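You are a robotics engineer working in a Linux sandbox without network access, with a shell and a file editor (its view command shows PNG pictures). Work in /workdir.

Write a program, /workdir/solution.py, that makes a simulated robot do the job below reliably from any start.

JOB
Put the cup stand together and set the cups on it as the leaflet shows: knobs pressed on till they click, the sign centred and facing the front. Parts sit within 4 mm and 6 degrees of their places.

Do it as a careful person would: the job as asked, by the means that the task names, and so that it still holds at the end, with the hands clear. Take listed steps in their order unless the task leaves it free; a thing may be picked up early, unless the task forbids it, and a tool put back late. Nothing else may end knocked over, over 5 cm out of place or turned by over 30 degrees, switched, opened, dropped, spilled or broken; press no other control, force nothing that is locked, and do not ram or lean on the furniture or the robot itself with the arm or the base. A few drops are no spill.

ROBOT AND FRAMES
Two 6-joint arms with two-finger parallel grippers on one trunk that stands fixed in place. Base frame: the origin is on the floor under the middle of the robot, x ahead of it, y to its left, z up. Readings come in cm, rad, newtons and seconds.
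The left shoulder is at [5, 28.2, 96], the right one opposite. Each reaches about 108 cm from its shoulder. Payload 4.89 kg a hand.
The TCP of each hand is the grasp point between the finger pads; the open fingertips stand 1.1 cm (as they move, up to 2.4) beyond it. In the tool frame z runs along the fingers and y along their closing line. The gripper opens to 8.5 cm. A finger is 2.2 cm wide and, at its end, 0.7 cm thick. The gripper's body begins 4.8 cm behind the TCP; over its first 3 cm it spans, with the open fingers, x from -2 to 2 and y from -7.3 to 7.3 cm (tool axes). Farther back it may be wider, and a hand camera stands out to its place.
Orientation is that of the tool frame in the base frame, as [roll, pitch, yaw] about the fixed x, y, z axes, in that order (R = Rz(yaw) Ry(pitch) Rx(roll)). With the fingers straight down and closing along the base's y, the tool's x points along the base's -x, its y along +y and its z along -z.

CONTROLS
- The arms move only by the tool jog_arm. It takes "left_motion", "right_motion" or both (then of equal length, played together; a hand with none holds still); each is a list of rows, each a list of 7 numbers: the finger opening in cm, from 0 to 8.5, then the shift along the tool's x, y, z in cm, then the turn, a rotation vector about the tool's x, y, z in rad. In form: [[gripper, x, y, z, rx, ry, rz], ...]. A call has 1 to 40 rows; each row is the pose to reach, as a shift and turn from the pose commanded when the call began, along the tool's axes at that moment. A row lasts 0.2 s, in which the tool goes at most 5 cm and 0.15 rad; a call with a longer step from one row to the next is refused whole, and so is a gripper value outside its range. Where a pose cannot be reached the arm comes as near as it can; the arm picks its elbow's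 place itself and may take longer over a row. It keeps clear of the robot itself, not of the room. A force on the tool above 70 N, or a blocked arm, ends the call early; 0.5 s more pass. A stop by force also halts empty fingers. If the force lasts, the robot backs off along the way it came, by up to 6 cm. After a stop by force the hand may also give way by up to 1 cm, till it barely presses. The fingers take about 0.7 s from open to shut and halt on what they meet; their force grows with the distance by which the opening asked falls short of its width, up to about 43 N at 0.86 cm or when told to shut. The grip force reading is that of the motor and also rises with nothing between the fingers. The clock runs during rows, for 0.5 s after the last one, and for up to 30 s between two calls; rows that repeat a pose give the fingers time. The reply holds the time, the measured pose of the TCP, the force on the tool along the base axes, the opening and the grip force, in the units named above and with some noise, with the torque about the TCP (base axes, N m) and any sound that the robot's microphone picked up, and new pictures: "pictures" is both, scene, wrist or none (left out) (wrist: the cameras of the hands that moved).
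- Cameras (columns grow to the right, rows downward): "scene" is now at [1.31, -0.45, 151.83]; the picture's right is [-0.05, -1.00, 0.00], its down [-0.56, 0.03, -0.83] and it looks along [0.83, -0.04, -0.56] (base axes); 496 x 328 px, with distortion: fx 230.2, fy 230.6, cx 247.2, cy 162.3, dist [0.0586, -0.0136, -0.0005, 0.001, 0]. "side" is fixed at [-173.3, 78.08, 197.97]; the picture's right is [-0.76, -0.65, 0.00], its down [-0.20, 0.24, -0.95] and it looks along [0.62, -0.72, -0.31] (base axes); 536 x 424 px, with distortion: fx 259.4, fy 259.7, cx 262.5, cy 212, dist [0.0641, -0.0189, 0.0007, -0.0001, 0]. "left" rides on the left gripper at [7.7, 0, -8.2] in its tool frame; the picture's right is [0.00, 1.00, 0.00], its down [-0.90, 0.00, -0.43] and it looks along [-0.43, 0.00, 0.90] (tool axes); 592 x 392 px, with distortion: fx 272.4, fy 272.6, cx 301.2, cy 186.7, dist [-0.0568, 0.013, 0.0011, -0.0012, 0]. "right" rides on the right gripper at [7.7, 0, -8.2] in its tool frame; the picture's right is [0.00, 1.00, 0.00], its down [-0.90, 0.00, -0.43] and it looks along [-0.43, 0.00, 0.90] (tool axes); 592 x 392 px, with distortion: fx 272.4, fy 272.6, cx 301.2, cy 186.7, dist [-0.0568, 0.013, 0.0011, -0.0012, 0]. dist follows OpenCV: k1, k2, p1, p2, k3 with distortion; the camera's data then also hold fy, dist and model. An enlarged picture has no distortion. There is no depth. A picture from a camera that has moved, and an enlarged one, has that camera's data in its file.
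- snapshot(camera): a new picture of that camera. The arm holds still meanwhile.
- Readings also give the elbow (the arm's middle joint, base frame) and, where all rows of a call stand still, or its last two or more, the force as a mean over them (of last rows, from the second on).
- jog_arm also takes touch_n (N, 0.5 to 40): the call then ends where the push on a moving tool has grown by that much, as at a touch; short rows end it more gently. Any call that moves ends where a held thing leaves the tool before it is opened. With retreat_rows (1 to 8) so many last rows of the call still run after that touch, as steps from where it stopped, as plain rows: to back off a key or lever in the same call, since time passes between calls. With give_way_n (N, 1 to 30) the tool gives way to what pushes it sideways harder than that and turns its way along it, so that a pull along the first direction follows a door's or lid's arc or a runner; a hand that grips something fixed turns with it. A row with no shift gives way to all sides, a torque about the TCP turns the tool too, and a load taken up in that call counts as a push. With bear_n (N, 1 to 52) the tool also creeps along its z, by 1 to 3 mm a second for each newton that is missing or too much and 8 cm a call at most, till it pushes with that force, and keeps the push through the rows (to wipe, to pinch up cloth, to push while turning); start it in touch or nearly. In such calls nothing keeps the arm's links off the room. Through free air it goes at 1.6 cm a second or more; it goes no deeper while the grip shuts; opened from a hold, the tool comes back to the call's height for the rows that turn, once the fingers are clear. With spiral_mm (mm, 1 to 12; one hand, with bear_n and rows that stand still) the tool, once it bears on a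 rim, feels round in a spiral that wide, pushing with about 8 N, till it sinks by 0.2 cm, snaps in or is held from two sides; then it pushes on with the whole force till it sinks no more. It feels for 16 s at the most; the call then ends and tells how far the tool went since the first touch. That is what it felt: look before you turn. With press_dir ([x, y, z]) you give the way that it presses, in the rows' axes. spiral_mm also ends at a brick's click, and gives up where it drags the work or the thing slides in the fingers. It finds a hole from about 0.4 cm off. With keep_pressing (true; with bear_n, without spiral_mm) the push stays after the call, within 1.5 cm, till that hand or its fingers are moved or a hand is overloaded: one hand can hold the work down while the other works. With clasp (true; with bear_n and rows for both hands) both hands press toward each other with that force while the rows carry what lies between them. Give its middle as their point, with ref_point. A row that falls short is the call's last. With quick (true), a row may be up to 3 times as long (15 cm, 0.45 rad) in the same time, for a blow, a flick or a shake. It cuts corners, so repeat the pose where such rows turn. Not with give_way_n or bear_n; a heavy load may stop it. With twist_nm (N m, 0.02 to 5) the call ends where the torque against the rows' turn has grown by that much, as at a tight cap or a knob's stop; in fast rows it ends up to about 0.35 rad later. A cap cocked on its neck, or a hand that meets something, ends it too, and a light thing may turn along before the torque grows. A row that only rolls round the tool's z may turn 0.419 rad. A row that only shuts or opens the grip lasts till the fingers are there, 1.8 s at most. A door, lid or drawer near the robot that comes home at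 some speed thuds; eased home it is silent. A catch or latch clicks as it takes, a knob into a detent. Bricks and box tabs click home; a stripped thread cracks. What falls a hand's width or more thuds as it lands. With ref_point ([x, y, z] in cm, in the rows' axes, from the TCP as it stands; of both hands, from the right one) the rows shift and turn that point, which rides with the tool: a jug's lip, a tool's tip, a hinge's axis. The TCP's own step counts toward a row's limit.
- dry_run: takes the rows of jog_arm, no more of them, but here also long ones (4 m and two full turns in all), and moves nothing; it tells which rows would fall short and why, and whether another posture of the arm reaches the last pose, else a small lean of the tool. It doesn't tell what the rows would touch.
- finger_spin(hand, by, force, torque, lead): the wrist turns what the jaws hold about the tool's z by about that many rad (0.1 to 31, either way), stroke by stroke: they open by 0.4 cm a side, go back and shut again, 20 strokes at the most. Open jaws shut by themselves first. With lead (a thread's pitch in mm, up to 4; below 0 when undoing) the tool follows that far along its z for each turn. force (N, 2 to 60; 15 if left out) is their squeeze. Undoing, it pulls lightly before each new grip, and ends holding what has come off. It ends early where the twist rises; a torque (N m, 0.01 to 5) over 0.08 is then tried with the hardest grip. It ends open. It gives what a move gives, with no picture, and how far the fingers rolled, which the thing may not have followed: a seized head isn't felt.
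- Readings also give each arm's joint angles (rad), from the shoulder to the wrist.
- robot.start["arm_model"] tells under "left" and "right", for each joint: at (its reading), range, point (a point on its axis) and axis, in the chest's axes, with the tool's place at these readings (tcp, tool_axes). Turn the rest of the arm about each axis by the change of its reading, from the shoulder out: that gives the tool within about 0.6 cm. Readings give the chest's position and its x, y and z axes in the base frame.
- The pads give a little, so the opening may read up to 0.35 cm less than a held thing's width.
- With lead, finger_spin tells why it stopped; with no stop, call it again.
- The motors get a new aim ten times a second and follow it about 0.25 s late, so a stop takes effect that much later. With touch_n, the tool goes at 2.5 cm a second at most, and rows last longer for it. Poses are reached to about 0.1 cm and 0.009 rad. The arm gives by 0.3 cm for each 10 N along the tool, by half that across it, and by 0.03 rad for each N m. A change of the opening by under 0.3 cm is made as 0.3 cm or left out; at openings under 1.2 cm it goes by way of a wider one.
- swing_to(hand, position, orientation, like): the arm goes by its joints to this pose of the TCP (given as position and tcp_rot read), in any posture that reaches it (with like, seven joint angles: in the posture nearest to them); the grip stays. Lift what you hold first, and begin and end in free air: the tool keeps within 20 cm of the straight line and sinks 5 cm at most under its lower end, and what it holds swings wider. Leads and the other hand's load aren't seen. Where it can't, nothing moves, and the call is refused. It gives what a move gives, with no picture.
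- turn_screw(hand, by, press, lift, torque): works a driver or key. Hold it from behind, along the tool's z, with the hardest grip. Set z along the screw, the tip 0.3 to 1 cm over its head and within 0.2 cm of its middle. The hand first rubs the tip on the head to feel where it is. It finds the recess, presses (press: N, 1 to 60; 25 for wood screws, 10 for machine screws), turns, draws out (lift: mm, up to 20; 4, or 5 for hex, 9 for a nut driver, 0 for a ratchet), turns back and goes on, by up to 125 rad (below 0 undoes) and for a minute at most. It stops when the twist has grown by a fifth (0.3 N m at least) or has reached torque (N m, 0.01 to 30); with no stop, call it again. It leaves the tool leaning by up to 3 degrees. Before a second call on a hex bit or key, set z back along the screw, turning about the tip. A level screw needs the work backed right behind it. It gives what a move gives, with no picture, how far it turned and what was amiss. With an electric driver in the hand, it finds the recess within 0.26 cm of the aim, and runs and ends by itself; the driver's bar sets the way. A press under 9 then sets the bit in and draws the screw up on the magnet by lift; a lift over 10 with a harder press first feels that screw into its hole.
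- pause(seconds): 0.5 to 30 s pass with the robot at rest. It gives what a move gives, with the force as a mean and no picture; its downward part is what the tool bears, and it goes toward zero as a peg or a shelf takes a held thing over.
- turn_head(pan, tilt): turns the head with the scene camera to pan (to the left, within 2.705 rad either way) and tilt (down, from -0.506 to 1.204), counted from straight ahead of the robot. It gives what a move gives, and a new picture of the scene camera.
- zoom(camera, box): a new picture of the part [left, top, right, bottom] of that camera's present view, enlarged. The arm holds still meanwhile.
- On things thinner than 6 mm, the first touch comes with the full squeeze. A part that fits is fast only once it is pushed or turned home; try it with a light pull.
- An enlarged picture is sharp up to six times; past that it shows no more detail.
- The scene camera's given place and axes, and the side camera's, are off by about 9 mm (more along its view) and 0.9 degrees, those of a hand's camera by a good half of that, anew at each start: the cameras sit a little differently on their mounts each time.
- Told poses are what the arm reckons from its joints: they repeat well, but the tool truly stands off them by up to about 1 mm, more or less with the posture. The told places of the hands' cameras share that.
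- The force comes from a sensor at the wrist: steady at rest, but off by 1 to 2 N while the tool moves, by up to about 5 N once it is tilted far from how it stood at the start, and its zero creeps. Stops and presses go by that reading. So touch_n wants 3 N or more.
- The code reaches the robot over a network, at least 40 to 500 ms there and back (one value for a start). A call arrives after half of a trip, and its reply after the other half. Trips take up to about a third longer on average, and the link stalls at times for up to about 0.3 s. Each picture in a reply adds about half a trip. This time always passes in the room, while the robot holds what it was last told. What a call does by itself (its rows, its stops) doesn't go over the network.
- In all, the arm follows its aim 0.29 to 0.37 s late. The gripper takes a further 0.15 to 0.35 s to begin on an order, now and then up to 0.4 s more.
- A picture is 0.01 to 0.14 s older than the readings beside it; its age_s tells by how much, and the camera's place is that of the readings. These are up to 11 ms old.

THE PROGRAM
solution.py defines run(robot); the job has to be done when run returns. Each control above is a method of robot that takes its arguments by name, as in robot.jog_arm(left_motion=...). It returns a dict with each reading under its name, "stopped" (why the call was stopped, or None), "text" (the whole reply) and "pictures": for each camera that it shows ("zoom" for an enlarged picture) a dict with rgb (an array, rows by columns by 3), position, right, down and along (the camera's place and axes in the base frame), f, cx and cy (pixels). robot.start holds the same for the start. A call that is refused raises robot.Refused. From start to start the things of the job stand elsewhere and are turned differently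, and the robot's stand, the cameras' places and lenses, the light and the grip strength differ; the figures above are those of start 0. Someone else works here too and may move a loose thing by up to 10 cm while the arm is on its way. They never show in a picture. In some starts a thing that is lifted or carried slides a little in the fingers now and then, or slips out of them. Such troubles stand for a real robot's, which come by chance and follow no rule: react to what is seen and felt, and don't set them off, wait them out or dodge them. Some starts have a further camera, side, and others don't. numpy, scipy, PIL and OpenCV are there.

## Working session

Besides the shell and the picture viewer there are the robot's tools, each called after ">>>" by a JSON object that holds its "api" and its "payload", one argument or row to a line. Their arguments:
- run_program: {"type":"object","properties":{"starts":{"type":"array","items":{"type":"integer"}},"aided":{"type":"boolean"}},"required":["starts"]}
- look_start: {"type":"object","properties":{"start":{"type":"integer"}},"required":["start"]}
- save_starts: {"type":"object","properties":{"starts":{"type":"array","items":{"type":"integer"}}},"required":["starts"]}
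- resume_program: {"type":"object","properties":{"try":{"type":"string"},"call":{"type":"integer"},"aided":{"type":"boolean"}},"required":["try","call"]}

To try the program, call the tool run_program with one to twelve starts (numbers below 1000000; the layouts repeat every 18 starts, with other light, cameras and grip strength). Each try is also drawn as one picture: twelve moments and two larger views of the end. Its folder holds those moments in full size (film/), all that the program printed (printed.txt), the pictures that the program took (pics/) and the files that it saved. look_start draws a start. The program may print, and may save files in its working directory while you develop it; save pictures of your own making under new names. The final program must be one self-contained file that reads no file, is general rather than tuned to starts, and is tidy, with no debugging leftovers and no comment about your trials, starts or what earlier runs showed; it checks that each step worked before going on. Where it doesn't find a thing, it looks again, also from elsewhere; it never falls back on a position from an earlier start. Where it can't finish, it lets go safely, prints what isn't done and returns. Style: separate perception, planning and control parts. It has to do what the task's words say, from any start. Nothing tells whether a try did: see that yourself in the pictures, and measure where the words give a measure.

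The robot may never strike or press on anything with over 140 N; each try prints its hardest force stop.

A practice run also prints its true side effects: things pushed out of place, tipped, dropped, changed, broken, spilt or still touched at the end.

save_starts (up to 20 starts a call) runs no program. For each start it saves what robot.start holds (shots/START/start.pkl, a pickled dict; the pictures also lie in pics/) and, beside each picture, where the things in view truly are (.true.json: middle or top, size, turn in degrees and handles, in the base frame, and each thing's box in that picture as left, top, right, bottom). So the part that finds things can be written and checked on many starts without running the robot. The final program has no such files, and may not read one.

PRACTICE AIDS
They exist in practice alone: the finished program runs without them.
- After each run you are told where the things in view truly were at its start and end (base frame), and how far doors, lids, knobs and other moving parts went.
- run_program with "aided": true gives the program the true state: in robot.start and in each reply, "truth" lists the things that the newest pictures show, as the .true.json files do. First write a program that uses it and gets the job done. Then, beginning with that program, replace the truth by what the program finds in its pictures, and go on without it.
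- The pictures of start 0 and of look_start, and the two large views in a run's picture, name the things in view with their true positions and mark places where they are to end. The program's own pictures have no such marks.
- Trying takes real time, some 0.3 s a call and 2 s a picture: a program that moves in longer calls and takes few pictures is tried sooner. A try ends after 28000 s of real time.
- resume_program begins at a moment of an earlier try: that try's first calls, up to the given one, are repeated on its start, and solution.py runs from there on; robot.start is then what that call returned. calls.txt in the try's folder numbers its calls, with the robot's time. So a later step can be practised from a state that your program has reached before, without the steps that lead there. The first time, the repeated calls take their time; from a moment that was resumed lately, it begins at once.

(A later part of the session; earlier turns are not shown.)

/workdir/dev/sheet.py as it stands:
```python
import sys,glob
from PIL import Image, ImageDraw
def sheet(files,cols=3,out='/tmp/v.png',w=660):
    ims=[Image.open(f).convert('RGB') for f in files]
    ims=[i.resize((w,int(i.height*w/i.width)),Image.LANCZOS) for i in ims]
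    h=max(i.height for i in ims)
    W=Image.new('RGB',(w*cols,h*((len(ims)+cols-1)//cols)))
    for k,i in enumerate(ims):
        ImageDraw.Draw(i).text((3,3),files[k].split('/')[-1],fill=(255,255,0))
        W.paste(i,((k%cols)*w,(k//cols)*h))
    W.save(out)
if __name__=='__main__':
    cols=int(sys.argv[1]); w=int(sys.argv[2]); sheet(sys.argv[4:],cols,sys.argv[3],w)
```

View /tmp/v.png

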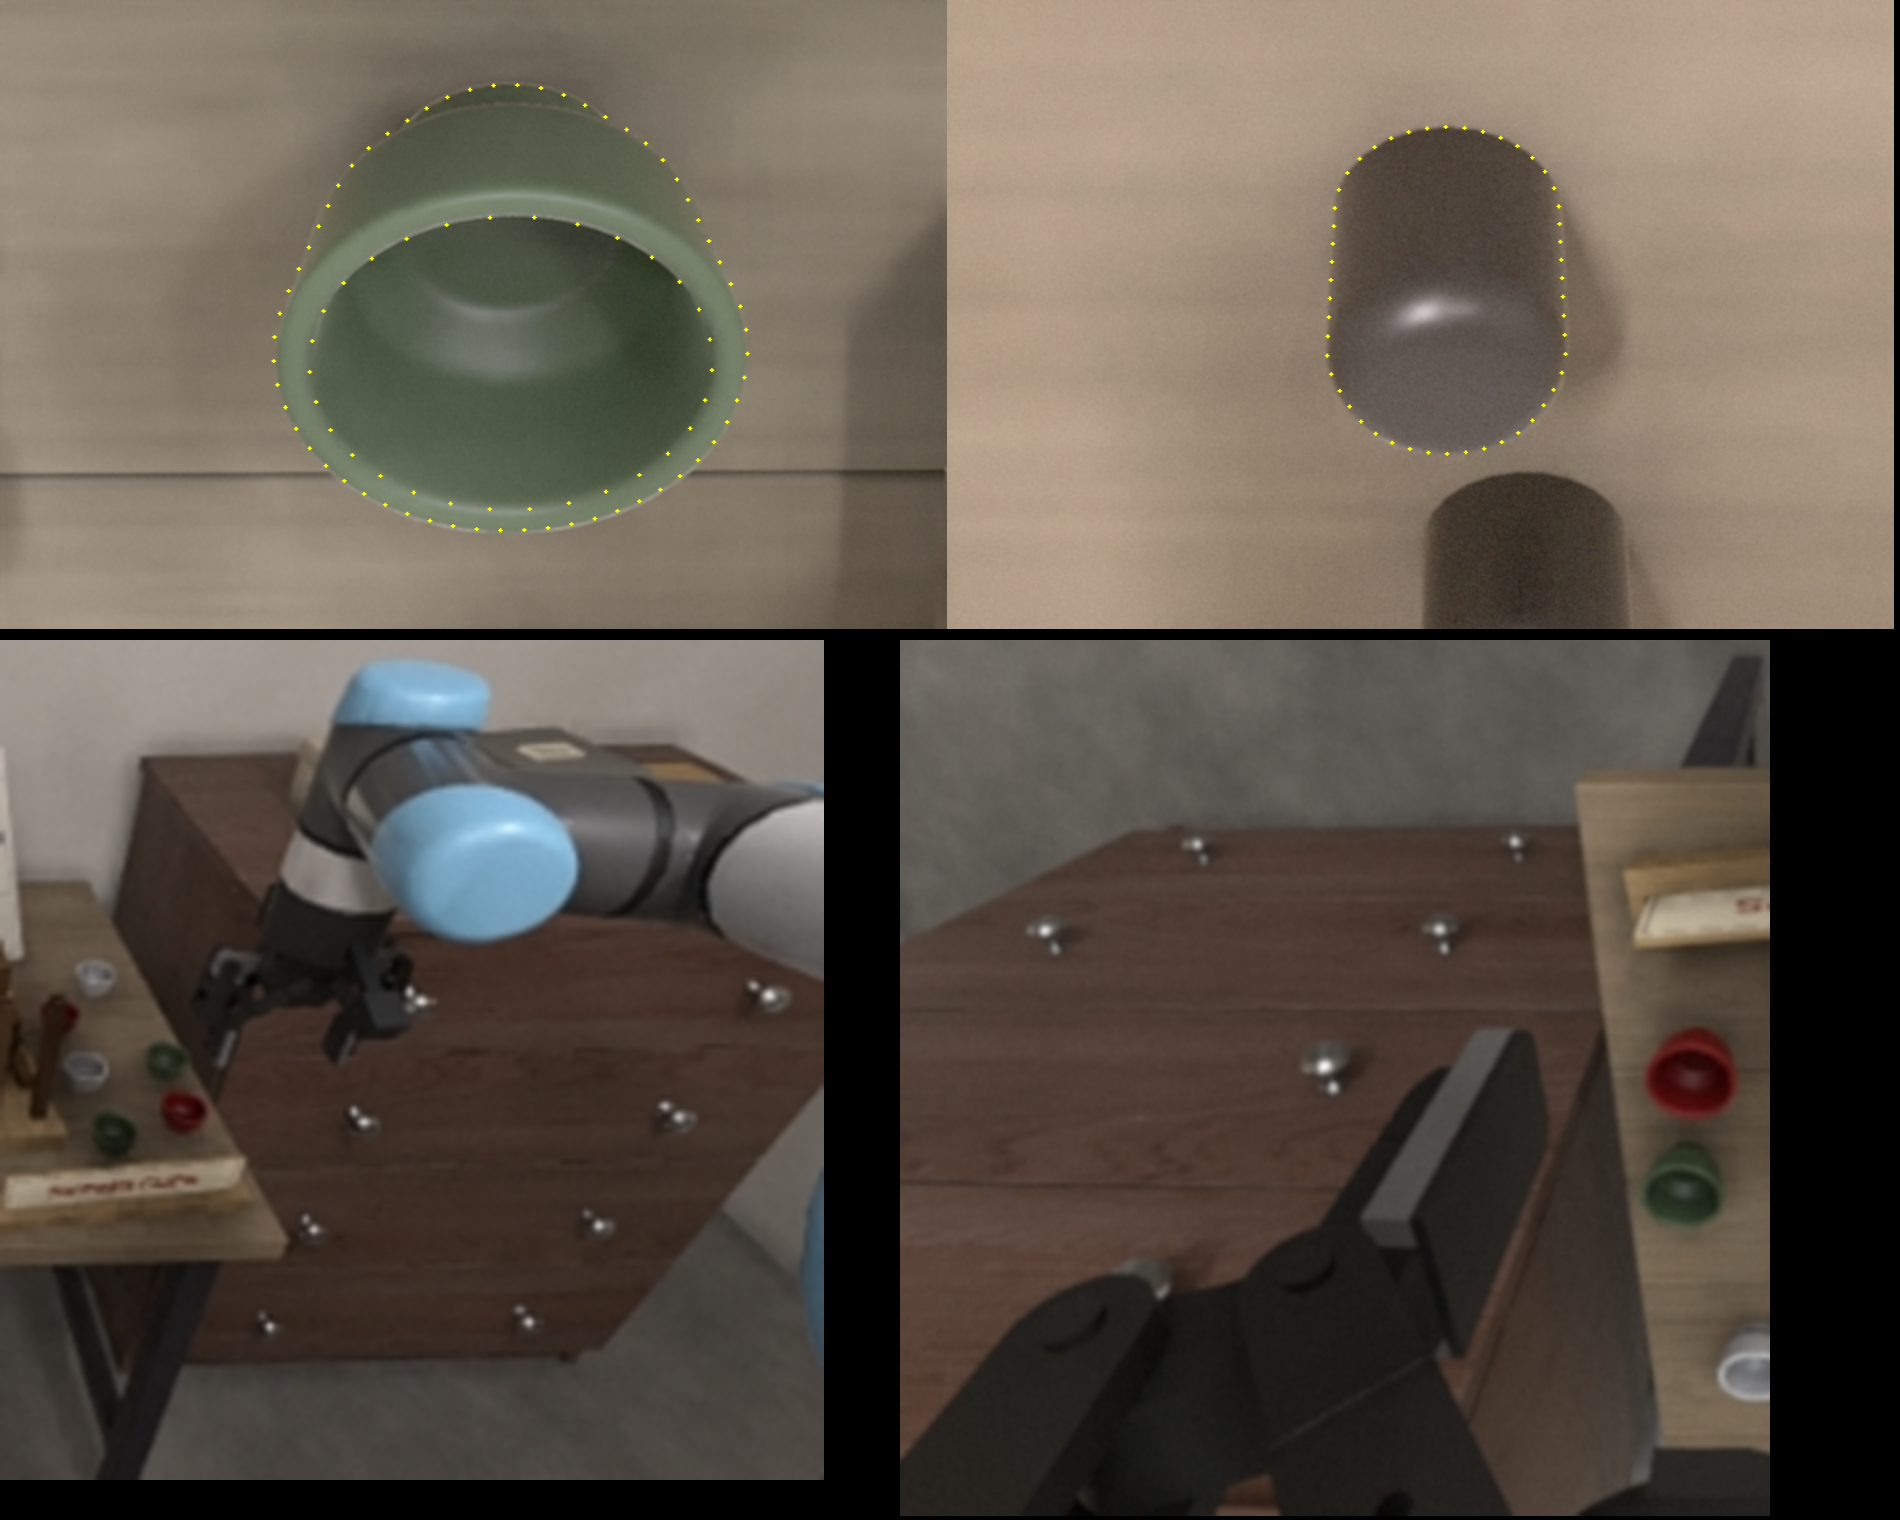

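```bash
cd /workdir && ls -la . dev dev/src runs && cat dev/src/a_geometry.py
```

```text
.:
total 32
drwxr-xr-x  7 agent agent 4096 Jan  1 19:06 .
drwxr-xr-x 22 root  root  4096 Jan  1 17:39 ..
drwxr-xr-x  3 agent agent 4096 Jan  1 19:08 dev
drwxr-xr-x  2 agent agent 4096 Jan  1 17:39 pics
drwxr-xr-x 10 agent agent 4096 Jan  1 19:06 runs
drwxr-xr-x 20 agent agent 4096 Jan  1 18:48 shots
-rw-r--r--  1 agent agent 3746 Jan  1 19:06 solution.py
drwxr-xr-x  3 agent agent 4096 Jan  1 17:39 start0

dev:
total 48
drwxr-xr-x 3 agent agent 4096 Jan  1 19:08 .
drwxr-xr-x 7 agent agent 4096 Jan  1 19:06 ..
-rw-r--r-- 1 agent agent 1356 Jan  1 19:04 cal0.py
-rw-r--r-- 1 agent agent 5013 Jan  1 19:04 fit0.py
-rw-r--r-- 1 agent agent 2309 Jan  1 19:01 lib0.py
-rw-r--r-- 1 agent agent 3389 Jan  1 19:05 meas.py
-rw-r--r-- 1 agent agent 2210 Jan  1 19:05 meas2.py
-rw-r--r-- 1 agent agent 2467 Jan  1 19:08 meas3.py
-rw-r--r-- 1 agent agent  600 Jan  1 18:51 sheet.py
drwxr-xr-x 2 agent agent 4096 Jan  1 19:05 src
-rw-r--r-- 1 agent agent 1337 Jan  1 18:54 util.py

dev/src:
total 20
drwxr-xr-x 2 agent agent 4096 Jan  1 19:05 .
drwxr-xr-x 3 agent agent 4096 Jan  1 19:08 ..
-rw-r--r-- 1 agent agent 9233 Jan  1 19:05 a_geometry.py

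runs:
total 40
drwxr-xr-x 10 agent agent 4096 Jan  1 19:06 .
drwxr-xr-x  7 agent agent 4096 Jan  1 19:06 ..
drwxr-xr-x  4 agent agent 4096 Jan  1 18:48 002_start0
drwxr-xr-x  4 agent agent 4096 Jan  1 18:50 003_start0
drwxr-xr-x  4 agent agent 4096 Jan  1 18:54 004_start10
drwxr-xr-x  4 agent agent 4096 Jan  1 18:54 004_start14
drwxr-xr-x  4 agent agent 4096 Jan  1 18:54 004_start5
drwxr-xr-x  4 agent agent 4096 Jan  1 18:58 005_start14
drwxr-xr-x  4 agent agent 4096 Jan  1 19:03 006_start0
drwxr-xr-x  4 agent agent 4096 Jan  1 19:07 007_start0
"""Puts the cup stand together and sets the cups on it.

Lengths are in cm, angles in rad, forces in N.  A pose is a 4 x 4 matrix.
The file has five parts: geometry, perception, planning, control and the job.
"""
import itertools
import math
from dataclasses import dataclass, field

import cv2
import numpy as np
from scipy.spatial.transform import Rotation

# =============================================================================
# GEOMETRY
# =============================================================================

UP = np.array([0.0, 0.0, 1.0])


def pose(position=(0, 0, 0), rotation=None):
    matrix = np.eye(4)
    matrix[:3, 3] = position
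    if rotation is not None:
        matrix[:3, :3] = rotation
    return matrix


def turn(vector):
    """The rotation matrix of a rotation vector."""
    return cv2.Rodrigues(np.asarray(vector, float))[0]


def turn_vector(rotation):
    return Rotation.from_matrix(rotation).as_rotvec()


def twist(vector):
    """The pose of a shift and a rotation vector."""
    return pose(vector[:3], turn(vector[3:6]))


def shift(x=0.0, y=0.0, z=0.0):
    return pose((x, y, z))


def upright(x, y, z, yaw=0.0):
    return pose((x, y, z), turn((0, 0, yaw)))


def inverse(matrix):
    return pose(-matrix[:3, :3].T @ matrix[:3, 3], matrix[:3, :3].T)


def apply(matrix, points):
    return np.asarray(points, float) @ matrix[:3, :3].T + matrix[:3, 3]


def yaw_of(matrix):
    return math.atan2(matrix[1, 0], matrix[0, 0])


def lean_of(matrix):
    return math.acos(min(1.0, matrix[2, 2]))


def wrap(angle, period=2 * math.pi):
    return (angle + period / 2) % period - period / 2


def norm(vector):
    return float(np.linalg.norm(vector))


def unit(vectors):
    vectors = np.asarray(vectors, float)
    return vectors / np.maximum(np.linalg.norm(vectors, axis=-1, keepdims=True), 1e-9)


def apart(a, b):
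    """The distance between two poses, seen from above."""
    return norm(a[:2, 3] - b[:2, 3])


@dataclass
class Box:
    """A solid box: the pose of its middle and half of its size."""
    pose: np.ndarray
    half: np.ndarray

    @staticmethod
    def span(x, y, z):
        low, high = np.array([x, y, z], float).T
        return Box(pose((low + high) / 2), np.abs(high - low) / 2)

    def moved(self, matrix):
        return Box(matrix @ self.pose, self.half)

    def grown(self, margin):
        return Box(self.pose, self.half + margin)

    def corners(self):
        return apply(self.pose, np.array(list(itertools.product((-1, 1), repeat=3))) * self.half)

    def skin(self, spacing):
        """Points all over the surface."""
        axes = [np.linspace(-1, 1, max(2, math.ceil(2 * h / spacing) + 1)) for h in self.half]
        grid = np.stack(np.meshgrid(*axes), -1).reshape(-1, 3)
        return apply(self.pose, grid[(np.abs(grid) == 1).any(1)] * self.half)

    def distance(self, points):
        """Distance of points from the surface, below zero inside."""
        out = np.abs((points - self.pose[:3, 3]) @ self.pose[:3, :3]) - self.half
        return np.linalg.norm(np.maximum(out, 0), axis=-1) + np.minimum(out.max(-1), 0)

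    def hides(self, eye, points):
        """For each point, whether the box lies between it and the eye."""
        start = (eye - self.pose[:3, 3]) @ self.pose[:3, :3]
        ray = (points - eye) @ self.pose[:3, :3]
        ray = np.where(np.abs(ray) < 1e-9, 1e-9, ray)
        a, b = (-self.half - start) / ray, (self.half - start) / ray
        enter, leave = np.minimum(a, b).max(-1), np.maximum(a, b).min(-1)
        return (enter < leave) & (enter < 1) & (leave > 0)


# An edge sample is one row: its middle, half of its extent, the normals of the
# two faces that meet there, a vector to its outer side, the tone of that side
# (1 lighter, -1 darker, 0 either) and its weight.
MID, EXTENT, FACE_A, FACE_B, OUTWARD = (slice(k, k + 3) for k in range(0, 15, 3))
TONE, WEIGHT = 15, 16


def edge(a, b, face_a, face_b, outward=None, tone=0, weight=1.0, step=0.8):
    a, b = np.array(a, float), np.array(b, float)
    length = norm(b - a)
    count = max(1, round(length / step))
    trim = min(0.12 / length, 0.2)
    rows = np.zeros((count, 17))
    rows[:, MID] = a + (trim + (np.arange(count)[:, None] + 0.5) / count * (1 - 2 * trim)) * (b - a)
    rows[:, EXTENT] = (b - a) * (1 - 2 * trim) / count * 0.45
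    rows[:, FACE_A], rows[:, FACE_B] = face_a, face_b
    rows[:, OUTWARD] = unit(np.add(face_a, face_b) if outward is None else outward)
    rows[:, TONE], rows[:, WEIGHT] = tone, weight
    return rows


def prism_edges(outline, axis, low, high, tone=0, step=0.8, bevel=0.0):
    """Edges of an anticlockwise outline that is drawn out along a coordinate axis."""
    def lift(point, height):
        return np.roll([height, *point], axis)

    rows = []
    outline = np.array(outline, float)
    ways = unit(np.roll(outline, -1, 0) - outline)
    faces = [lift((way[1], -way[0]), 0) for way in ways]
    for k, (a, b) in enumerate(zip(outline, np.roll(outline, -1, 0))):
        for height, sign in ((low, -1), (high, 1)):
            rows.append(edge(lift(a, height), lift(b, height), faces[k], lift((0, 0), sign), None, tone, 1, step))
        if ways[k - 1, 0] * ways[k, 1] > ways[k - 1, 1] * ways[k, 0]:
            rows.append(edge(lift(a, low), lift(a, high), faces[k - 1], faces[k], None, tone, 1, step))
    rows = np.vstack(rows)
    rows[:, MID] -= bevel * rows[:, OUTWARD]
    return rows


def box_edges(x, y, z, **options):
    return prism_edges([(x[0], y[0]), (x[1], y[0]), (x[1], y[1]), (x[0], y[1])], 2, *z, **options)


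def hollow_edges(x, y, z, weight=1.0, step=0.8):
    """The rim of a dark rectangular hollow in an upward face."""
    corners = np.array([(x[0], y[0], z), (x[1], y[0], z), (x[1], y[1], z), (x[0], y[1], z)], float)
    return np.vstack([edge(a, b, UP, UP, np.cross(b - a, UP), 1, weight, step)
                      for a, b in zip(corners, np.roll(corners, -1, 0))])


def ring_edges(centre, radius, wall=0, cap=1, tone=0, weight=1.0, count=20):
    """A level circle: on a flat face, or where a cap meets a wall that faces outward."""
    angles = (np.arange(count) + 0.5) * 2 * math.pi / count
    out = np.stack([np.cos(angles), np.sin(angles), 0 * angles], 1)
    rows = np.zeros((count, 17))
    rows[:, MID] = np.array(centre) + radius * out
    rows[:, EXTENT] = np.cross(UP, out) * radius * 2 / count
    rows[:, FACE_A] = cap * UP
    rows[:, FACE_B] = out if wall else cap * UP
    rows[:, OUTWARD], rows[:, TONE], rows[:, WEIGHT] = out, tone, weight
    return rows


def lathe_edges(centre, profile, eye, tone=0, weight=1.0, count=28):
    """The outline, seen from the eye, of a convex body turned from (radius, height) pairs."""
    angles = np.arange(48) * 2 * math.pi / 48
    circle = np.stack([np.cos(angles), np.sin(angles), 0 * angles], 1)
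    points = np.vstack([np.array(centre) + radius * circle + height * UP for radius, height in profile])
    along = unit(points.mean(0) - eye)
    across = unit(np.cross(along, (0.3, 0.5, 0.1)))
    frame = np.array([across, np.cross(along, across), along])
    seen = (points - eye) @ frame.T
    flat = seen[:, :2] / seen[:, 2:] * 1000
    order = cv2.convexHull(flat.astype(np.float32), returnPoints=False)[:, 0]
    order = np.append(order, order[0])
    way = np.append(0, np.cumsum(np.linalg.norm(np.diff(flat[order], axis=0), axis=1)))

    def at(offset):
        marks = (np.arange(count) + 0.5 + offset) / count * way[-1]
        return np.stack([np.interp(marks, way, points[order, k]) for k in range(3)], 1)

    rows = np.zeros((count, 17))
    rows[:, MID], rows[:, EXTENT] = at(0), (at(0.3) - at(-0.3)) / 2
    rows[:, FACE_A] = rows[:, FACE_B] = -along
    outward = unit(np.cross(rows[:, EXTENT], rows[:, MID] - eye))
    rows[:, OUTWARD] = outward * np.sign((outward * (rows[:, MID] - points.mean(0))).sum(1))[:, None]
    rows[:, TONE], rows[:, WEIGHT] = tone, weight
    return rows


@dataclass
class Shape:
    """A part's form in its own frame, whose origin is the middle of its underside."""
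    name: str
    boxes: list
    edges: np.ndarray = field(default_factory=lambda: np.zeros((0, 17)))
    lathes: list = field(default_factory=list)
    screens: list = None
    symmetry: int = 1

    def __post_init__(self):
        if self.screens is None:
            self.screens = [box.grown(-0.06) for box in self.boxes]
        self.corners = np.vstack([box.corners() for box in self.boxes])
        self.skin = np.vstack([box.skin(1.2) for box in self.boxes])

    def outline(self, eye):
        """The edge samples that show from the eye, which is given in the part's frame."""
        rows = np.vstack([self.edges] + [lathe_edges(c, profile, eye, *rest) for c, profile, *rest in self.lathes])
        sight = unit(eye - rows[:, MID])
        a, b = (rows[:, FACE_A] * sight).sum(1), (rows[:, FACE_B] * sight).sum(1)
        crease = (a > 0) & (b > 0) & ((rows[:, FACE_A] * rows[:, FACE_B]).sum(1) < 0.9)
        keep = (np.maximum(a, b) > 0) & ~(crease & (np.minimum(a, b) < 0.25))
        rows[crease, TONE] = 0
        rows[crease, WEIGHT] *= 0.3
        for screen in self.screens:
            keep &= ~screen.hides(eye, rows[:, MID])
        return rows[keep]
```

```bash
cd /workdir && cat dev/lib0.py && cat dev/util.py && cat dev/fit0.py && cat dev/cal0.py
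```

```text
import numpy as np, pickle, math
from scipy.spatial.transform import Rotation as Rot
def rpy(r): return Rot.from_euler('xyz', r).as_matrix()
def Rz(a): return Rot.from_euler('z', a).as_matrix()
def down(yaw=0., tilt=0.):
    return Rz(yaw) @ np.diag([-1.,1,-1]) @ Rot.from_euler('y', tilt).as_matrix()
class Arm:
    def __init__(s, robot, side):
        s.robot=robot; s.side=side; s.grip=8.5; s.take(robot.start)
    def take(s, r):
        s.r=r; s.p=np.array(r[s.side+'_position']); s.R=rpy(r[s.side+'_tcp_rot'])
        s.F=np.array(r[s.side+'_wrist_force']); s.open=r[s.side+'_opening']
        return r
    def go(s, p, R=None, grip=None, step=4., hold=1, **kw):
        R = s.R if R is None else R
        if grip is not None: s.grip=grip
        d=s.R.T@(np.array(p)-s.p); w=Rot.from_matrix(s.R.T@R).as_rotvec()
        n=max(1,int(math.ceil(max(np.linalg.norm(d)/step, np.linalg.norm(w)/0.14))))
        rows=[[s.grip,*(d*k/n),*(w*k/n)] for k in range(1,n+1)]
        rows+= [rows[-1]]*hold
        rows=[[float(v) for v in r] for r in rows]
        kw.setdefault('pictures','none')
        return s.take(s.robot.jog_arm(**{s.side+'_motion':rows}, **kw))
    def look(s, target, dist, yaw=0., tilt=0.):
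        R=down(yaw,tilt)
        cam=np.array(target)-R@np.array([-.4293,0,.9032])*dist
        return s.go(cam-R@np.array([7.7,0,-8.2]),R)
def truth(robot,name):
    return [t for t in robot.start['truth'] if name in t['name']]
LOG=[]
def shot(a,tag,box=None):
    r=a.robot.zoom(camera=a.side,box=box) if box else a.robot.snapshot(camera=a.side)
    d=dict(r['pictures']['zoom' if box else a.side]); d.update(tag=tag,side=a.side,p=a.p.copy(),R=a.R.copy(),open=a.open,keys=[k for k in r],q=a.r[a.side+'_joint angles'])
    LOG.append(d); return d
def zoomto(a,tag,P,margin=8):
    Rc=a.R@np.array([[0,-.9032,-.4293],[1,0,0],[0,-.4293,.9032]]); pc=a.p+a.R@[7.7,0,-8.15]
    q=(np.array(P)-pc)@Rc; u=272.4*q[:,:2]/q[:,2:]+[301.2,186.7]
    lo=np.maximum(u.min(0)-margin,0); hi=np.minimum(u.max(0)+margin,[591,391])
    return shot(a,tag,[int(lo[0]),int(lo[1]),int(hi[0]),int(hi[1])])
def corners(t):
    s=np.array(t['size'])/2
    return np.array([[i,j,k] for i in(-1,1) for j in(-1,1) for k in(-1,1)])*s@Rz(math.radians(t['yaw'])).T+t['centre']
def save(): pickle.dump(LOG,open('log.pkl','wb'))
import numpy as np, json, cv2, glob, pickle, math
from PIL import Image
def load(path):
    d=json.load(open(path[:-4]+'.json')); d['rgb']=np.array(Image.open(path).convert('RGB')); return d
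def proj(d,P):
    P=np.asarray(P,float); A=np.array([d['right'],d['down'],d['along']])
    q=(P-np.array(d['position']))@A.T
    x=q[...,0]/q[...,2]; y=q[...,1]/q[...,2]
    if 'dist' in d:
        k1,k2,p1,p2,k3=d['dist']; r2=x*x+y*y; s=1+k1*r2+k2*r2*r2
        x,y=x*s+2*p1*x*y+p2*(r2+2*x*x), y*s+p1*(r2+2*y*y)+2*p2*x*y
    return np.stack([d['f']*x+d['cx'],d.get('fy',d['f'])*y+d['cy']],-1)
def ortho(d,c,yaw,z,half,res=40):
    u=np.arange(-half[0]*res,half[0]*res)/res; v=-np.arange(-half[1]*res,half[1]*res)/res
    U,V=np.meshgrid(u,v); cs,sn=math.cos(yaw),math.sin(yaw)
    P=np.stack([c[0]+cs*U-sn*V,c[1]+sn*U+cs*V,np.full_like(U,z)],-1)
    m=proj(d,P).astype(np.float32)
    return cv2.remap(d['rgb'],m[...,0],m[...,1],cv2.INTER_CUBIC)
def grid(im,half,res):
    im=im.copy()
    for x in range(-int(half[0]),int(half[0])+1):
        X=int((x+half[0])*res); cv2.line(im,(X,0),(X,8),(255,255,0),1); cv2.putText(im,str(x),(X-6,20),0,.35,(255,255,0))
    for y in range(-int(half[1]),int(half[1])+1):
        Y=int((half[1]-y)*res); cv2.line(im,(0,Y),(8,Y),(255,255,0),1); cv2.putText(im,str(y),(10,Y+4),0,.35,(255,255,0))
    return im
import sys; sys.path.insert(0,'/workdir/dev')
import numpy as np, cv2, math, pickle, glob
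from PIL import Image
from scipy.spatial.transform import Rotation as Rot
np.set_printoptions(precision=3,suppress=True,linewidth=200)
def pose(p=(0,0,0),R=None):
    T=np.eye(4); T[:3,3]=p
    if R is not None: T[:3,:3]=R
    return T
def tw(v): return pose(v[:3],Rot.from_rotvec(v[3:]).as_matrix())
def ap(T,P): return P@T[:3,:3].T+T[:3,3]
def flat(x,y,z,yaw): return tw(np.array([x,y,z,0,0,yaw]))
class View:
    def __init__(s,d):
        s.d=d; s.rgb=d['rgb']; s.img=cv2.GaussianBlur(d['rgb'].astype(np.float32),(0,0),.7)
        R=np.array([d['right'],d['down'],d['along']]).T; u,_,v=np.linalg.svd(R)
        s.T=pose(d['position'],u@v); s.f=d['f']; s.c=np.array([d['cx'],d['cy']]); s.dist=d.get('dist'); s.fy=d.get('fy',s.f)
    def px(s,q,off=0):
        x=q[:,0]/q[:,2]; y=q[:,1]/q[:,2]
        if s.dist is not None:
            k1,k2,p1,p2,k3=s.dist; r2=x*x+y*y; k=1+k1*r2+k2*r2*r2
            x,y=x*k+2*p1*x*y+p2*(r2+2*x*x), y*k+p1*(r2+2*y*y)+2*p2*x*y
        return np.stack([s.f*x,s.fy*y],1)+s.c+off
def seg(a,b,step=.8):
    a=np.array(a,float); b=np.array(b,float); L=np.linalg.norm(b-a); n=max(1,int(L/step))
    t=(np.arange(n)+.5)/n*(1-.2/L)+.1/L
    return np.hstack([a+t[:,None]*(b-a),np.tile((b-a)/n*.4,(n,1))])
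def rect(cx,cy,w,h,z,step=.8):
    c=[(cx-w/2,cy-h/2,z),(cx+w/2,cy-h/2,z),(cx+w/2,cy+h/2,z),(cx-w/2,cy+h/2,z)]
    return np.vstack([seg(c[i],c[(i+1)%4],step) for i in range(4)])
def hit(eye,P,T,half):
    Ti=np.linalg.inv(T); o=ap(Ti,eye[None])[0]; d=ap(Ti,P)-o; d[np.abs(d)<1e-9]=1e-9
    t1=(-half-o)/d; t2=(half-o)/d
    lo=np.minimum(t1,t2).max(1); hi=np.maximum(t1,t2).min(1)
    return (lo<hi)&(lo<1)&(hi>0)
def fingers(d):
    T=pose(d['p'],d['R']); w=d['open']/2; tip=2.4-5.7+math.sqrt(5.7**2-(w-.63)**2)
    o=[]
    for s in(-1,1):
        o.append((T@pose([0,s*(w+.6),tip-2]),np.array([1.8,1.2,2.7])))
        o.append((T@pose([0,s*(w/2+3.3),tip-7]),np.array([2.6,4,4.3])))
    return o
def search(v,uv,tv,rad,pol):
    L=np.linalg.norm(tv,axis=1); n=np.stack([tv[:,1],-tv[:,0]],1)/L[:,None]
    o=np.arange(-rad-1,rad+1.01,.5); a=np.linspace(-1,1,7)
    G=uv[:,None,None]+o[None,:,None,None]*n[:,None,None]+a[None,None,:,None]*tv[:,None,None]
    G=G.astype(np.float32).reshape(len(uv),-1,2)
    S=cv2.remap(v.img,G[...,0],G[...,1],cv2.INTER_CUBIC,borderMode=cv2.BORDER_REPLICATE).reshape(len(uv),len(o),7,3).mean(2)
    g=(S[:,2:]-S[:,:-2]); o=o[1:-1]
    m=np.linalg.norm(g,axis=2); m=np.where(pol[:,None]*g.sum(2)<0,0,m)
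    pk=np.zeros_like(m); pk[:,1:-1]=m[:,1:-1]*(m[:,1:-1]>=m[:,2:])*(m[:,1:-1]>m[:,:-2])
    i=np.clip((pk*np.exp(-.5*(o/(rad*.6))**2)).argmax(1),1,len(o)-2); r=np.arange(len(uv))
    l,c,h=m[r,i-1],m[r,i],m[r,i+1]
    return n,o[i]+.25*(l-h)/np.minimum(l-2*c+h,-1e-6),pk[r,i]
def fit(x0,fn,views,rads,prior=None,occ=None,show=None,minstr=1.5,off=0):
    """fn(x,k)->(E Nx6 world, pol, Tcam)"""
    x=np.array(x0,float); prior=np.full(len(x),1e3) if prior is None else np.array(prior,float)
    for rad in rads:
        obs=[]
        for k,v in enumerate(views):
            E,pol,T=fn(x,k); Ti=np.linalg.inv(T); uv=v.px(ap(Ti,E[:,:3]),off); tv=v.px(ap(Ti,E[:,:3]+E[:,3:]),off)-uv
            ok=(uv>rad+3).all(1)&(uv<np.array(v.rgb.shape[1::-1])-rad-3).all(1)&(np.linalg.norm(tv,axis=1)>.5)
            for Tb,h in fingers(v.d)+(occ(x) if occ else []): ok&=~hit(T[:3,3],E[:,:3],Tb,h)
            idx=np.where(ok)[0]; n,o,s=search(v,uv[idx],tv[idx],rad,pol[idx]); g=s>minstr
            obs.append((idx[g],n[g],uv[idx][g]+n[g]*o[g,None],np.minimum(s[g]/5,1)))
        def res(x):
            out=[]
            for k,v in enumerate(views):
                E,_,T=fn(x,k); idx,n,m,_=obs[k]
                out.append(((v.px(ap(np.linalg.inv(T),E[idx,:3]),off)-m)*n).sum(1))
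            return np.concatenate(out)
        w0=np.concatenate([o[3] for o in obs])
        for it in range(5):
            r=res(x); J=np.stack([(res(x+1e-4*e)-r)/1e-4 for e in np.eye(len(x))],1)
            sc=max(.3,rad/3/(1+it*.5)); w=w0/(1+(r/sc)**2)/.25
            H=J.T@(J*w[:,None])+np.diag(prior**-2.); x=x-np.linalg.solve(H,J.T@(w*r)+(x-x0)/prior**2)
    r=res(x); print('n',len(r),'med',np.median(np.abs(r)).round(3),'inl',(np.abs(r)<1).mean().round(2))
    if show:
        ims=[]
        for k,v in enumerate(views):
            im=cv2.resize(v.rgb,None,fx=2,fy=2,interpolation=cv2.INTER_CUBIC); im=(255*(im/255)**.7).astype(np.uint8); E,_,T=fn(x,k); idx,n,m,_=obs[k]
            uv=v.px(ap(np.linalg.inv(T),E[idx,:3]),off); rr=((uv-m)*n).sum(1)
            for p,q in zip(uv,rr): cv2.circle(im,tuple(np.round((p*2+.5)*16).astype(int)),24,(0,255,0) if abs(q)<1 else (255,0,0),-1,cv2.LINE_AA,4)
            ims.append(cv2.resize(im,(990,657),interpolation=cv2.INTER_AREA))
        if len(ims)%2: ims.append(ims[0]*0)
        Image.fromarray(np.vstack([np.hstack(ims[i:i+2]) for i in range(0,len(ims),2)])).save(show)
    return x,np.sqrt(np.diag(np.linalg.inv(H)))
from fit0 import *
L=pickle.load(open('/workdir/runs/006_start0/log.pkl','rb'))
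def model(g):
    sw,sl,sy,hw,hy,sx=g
    E=[rect(0,0,26.96,23.46,-.02)]+[rect(s*sx,sy,sw,sl,0) if 0 else rect(0,0,1.65,18.05,0)*[sw/1.65,sl/18.05,1,1,1,1]+[s*sx,sy,0,0,0,0] for s in(-1,1)]+[rect(0,0,1.65,1.65,0,.5)*[hw/1.65,hw/1.65,1,1,1,1]+[s*sx,hy,0,0,0,0] for s in(-1,1)]
    return np.vstack(E),np.concatenate([np.zeros(len(E[0]))]+[np.full(len(e),-1.) for e in E[1:]])
cal={}
for side in('left','right'):
  V=[View(d) for d in L if d['tag']=='base' and d['side']==side]
  g0=np.array([1.65,18.05,-1.5,1.65,9.7,10])
  def wE(T,E): return np.hstack([ap(T,E[:,:3]),E[:,3:]@T[:3,:3].T])
  for off in (0,-.5):
    def fn(x,k):
        E,pol=model(g0); return wE(flat(*x[:4]),E),pol,V[k].T@tw(x[4:10])
    x,s=fit([84.8,-2.9,75,math.radians(-96),0,0,0,0,0,0],fn,V,[16,12,8,5,3,2],off=off)
    print(side,off,x,np.degrees(x[[3,7,8,9]]),s[:7])
  def fn2(x,k):
    E,pol=model(x[10:16]); return wE(flat(*x[:4]),E),pol,V[k].T@tw(x[4:10])
  x2,s=fit(np.r_[x,g0],fn2,V,[3,2],show='/tmp/v.png'); print(x2)
  cal[side]=x2[4:10]
  for k in range(len(V)):
    def fn3(y,_):
        E,pol=model(x2[10:]); return wE(flat(*x2[:4])@tw(y),E),pol,V[k].T@tw(x2[4:10])
    y,s=fit(np.zeros(6),fn3,V[k:k+1],[3,2]); print('   ',y[:3],np.degrees(y[3:]))
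pickle.dump(cal,open('/tmp/cal.pkl','wb'))
```

```bash
cd /workdir && cat shots/0/pics/*scene.true.json | head -c 5000; echo; python3 dev/sheet.py 3 600 /tmp/s.png runs/003_start0/pics/027*.png runs/003_start0/pics/036*.png runs/003_start0/pics/032*.png; ls runs/003_start0/pics | grep png | tr '\n' ' '; ls start0/pics shots/0/pics
```

```text
{"time_s": 0.0, "things": [{"name": "cup stand base", "centre": [84.8, -2.9, 74.0], "size": [27.0, 23.5, 2.0], "yaw": -96.0, "tilt": 0, "foot_top_z": [73.0, 75.0], "box": [209, 181, 270, 219]}, {"name": "stepped side", "centre": [87.8, -22.4, 80.6], "size": [1.6, 18.0, 12.2], "yaw": -86.0, "tilt": 0, "foot_top_z": [74.5, 86.7], "box": [274, 165, 286, 204]}, {"name": "sign post", "centre": [74.8, -23.3, 83.0], "size": [1.6, 1.6, 19.0], "yaw": -86.0, "tilt": 0, "foot_top_z": [73.5, 92.5], "box": [285, 179, 294, 211]}, {"name": "stepped side", "centre": [88.2, -28.0, 80.6], "size": [1.6, 18.0, 12.2], "yaw": -86.0, "tilt": 0, "foot_top_z": [74.5, 86.7], "box": [285, 164, 298, 203]}, {"name": "sign post", "centre": [75.3, -28.9, 83.0], "size": [1.6, 1.6, 19.0], "yaw": -86.0, "tilt": 0, "foot_top_z": [73.5, 92.5], "box": [297, 178, 307, 210]}, {"name": "stand shelf", "centre": [77.2, 17.2, 73.6], "size": [26.0, 5.6, 1.2], "yaw": -1.0, "tilt": 0, "foot_top_z": [73.0, 74.2], "box": [186, 191, 207, 236]}, {"name": "green sipping cup", "centre": [72.4, -36.8, 74.6], "size": [5.0, 4.9, 3.2], "yaw": -6.0, "tilt": 0, "foot_top_z": [73.0, 76.2], "box": [313, 208, 324, 219]}, {"name": "green sipping cup", "centre": [84.0, -46.9, 74.6], "size": [5.0, 4.9, 3.2], "yaw": -179.0, "tilt": 0, "foot_top_z": [73.0, 76.2], "box": [327, 190, 337, 201]}, {"name": "stand shelf", "centre": [81.9, 27.3, 73.6], "size": [26.0, 5.6, 1.2], "yaw": -4.0, "tilt": 0,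 "foot_top_z": [73.0, 74.2], "box": [162, 186, 190, 228]}, {"name": "white sipping cup", "centre": [82.4, -36.5, 74.6], "size": [5.0, 4.9, 3.2], "yaw": -169.0, "tilt": 0, "foot_top_z": [73.0, 76.2], "box": [306, 193, 317, 203]}, {"name": "white sipping cup", "centre": [100.6, -43.1, 74.6], "size": [5.0, 4.9, 3.2], "yaw": -2.0, "tilt": 0, "foot_top_z": [73.0, 76.2], "box": [309, 170, 319, 179]}, {"name": "stand shelf", "centre": [75.7, 37.9, 73.6], "size": [26.0, 5.6, 1.2], "yaw": -10.0, "tilt": 0, "foot_top_z": [73.0, 74.2], "box": [127, 194, 168, 243]}, {"name": "red sipping cup", "centre": [92.7, -36.1, 74.6], "size": [5.0, 4.9, 3.2], "yaw": -179.0, "tilt": 0, "foot_top_z": [73.0, 76.2], "box": [300, 180, 310, 189]}, {"name": "red sipping cup", "centre": [75.5, -45.8, 74.6], "size": [5.0, 4.9, 3.2], "yaw": 163.0, "tilt": 0, "foot_top_z": [73.0, 76.2], "box": [330, 203, 342, 214]}, {"name": "cup sign", "centre": [64.4, -35.0, 76.3], "size": [25.0, 0.5, 5.5], "yaw": -85.0, "tilt": 0, "foot_top_z": [73.6, 79.1], "box": [290, 218, 352, 233]}, {"name": "black knob", "centre": [63.3, 6.9, 74.0], "size": [1.8, 1.8, 2.0], "yaw": -104.0, "tilt": 0, "foot_top_z": [73.0, 75.0], "box": [216, 233, 221, 239]}]}
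000_left.png 000_right.png 000_scene.png 000_side.png 005_right.png 006_zoom.png 008_right.png 009_zoom.png 013_right.png 014_zoom.png 016_right.png 017_zoom.png 020_right.png 021_zoom.png 023_right.png 024_zoom.png 026_right.png 027_zoom.png 031_left.png 032_zoom.png 035_left.png 036_zoom.png 038_left.png 039_zoom.png 040_zoom.png 041_zoom.png 042_zoom.png shots/0/pics:
000_left.json
000_left.png
000_left.true.json
000_right.json
000_right.png
000_right.true.json
000_scene.json
000_scene.png
000_scene.true.json
000_side.json
000_side.png
000_side.true.json

start0/pics:
000_left.json
000_left.png
000_right.json
000_right.png
000_scene.json
000_scene.png
000_side.json
000_side.png
```

>>> {"api": "look_start", "payload": {
  "start": 0
}}

```text
t: 0.0
left_position: [64.98, 24.26, 100.91]
left_tcp_rot: [-3.142, 0.0, -3.141]
left_wrist_force: [0.0, 0.0, 0.0]
left_wrist_torque: [0.0, 0.0, 0.0]
left_opening: 8.51
left_grasp_force: 0.2
left_joint angles: [0.073, 0.302, 0.0, 1.566, 1.868, 1.571, 0.073]
left_elbow: [18.51, 40.42, 136.61]
right_position: [55.26, -39.3, 103.01]
right_tcp_rot: [-3.141, 0.0, -3.142]
right_wrist_force: [0.0, 0.0, 0.0]
right_wrist_torque: [0.0, 0.0, 0.0]
right_opening: 8.51
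right_grasp_force: 0.1
right_joint angles: [-0.22, -0.002, 0.0, 1.862, 1.862, 1.571, -0.22]
right_elbow: [6.1, -41.3, 138.49]
chest position: [0.01, -0.01, 95.99]
chest axes: [[1.0, 0.0, 0.0], [0.0, 1.0, 0.0], [0.0, 0.0, 1.0]]
head pan, tilt: [-0.045, 0.593]
pictures: runs/008_start0/pics/000_scene.png, runs/008_start0/pics/000_right.png, runs/008_start0/pics/000_left.png, runs/008_start0/pics/000_side.png
```

```bash
cd /workdir && python3 dev/sheet.py 2 900 /tmp/s.png runs/003_start0/pics/005_right.png runs/003_start0/pics/009_zoom.png runs/003_start0/pics/027_zoom.png runs/003_start0/pics/014_zoom.png runs/003_start0/pics/036_zoom.png runs/003_start0/pics/032_zoom.png
```

```text
(no output)
```

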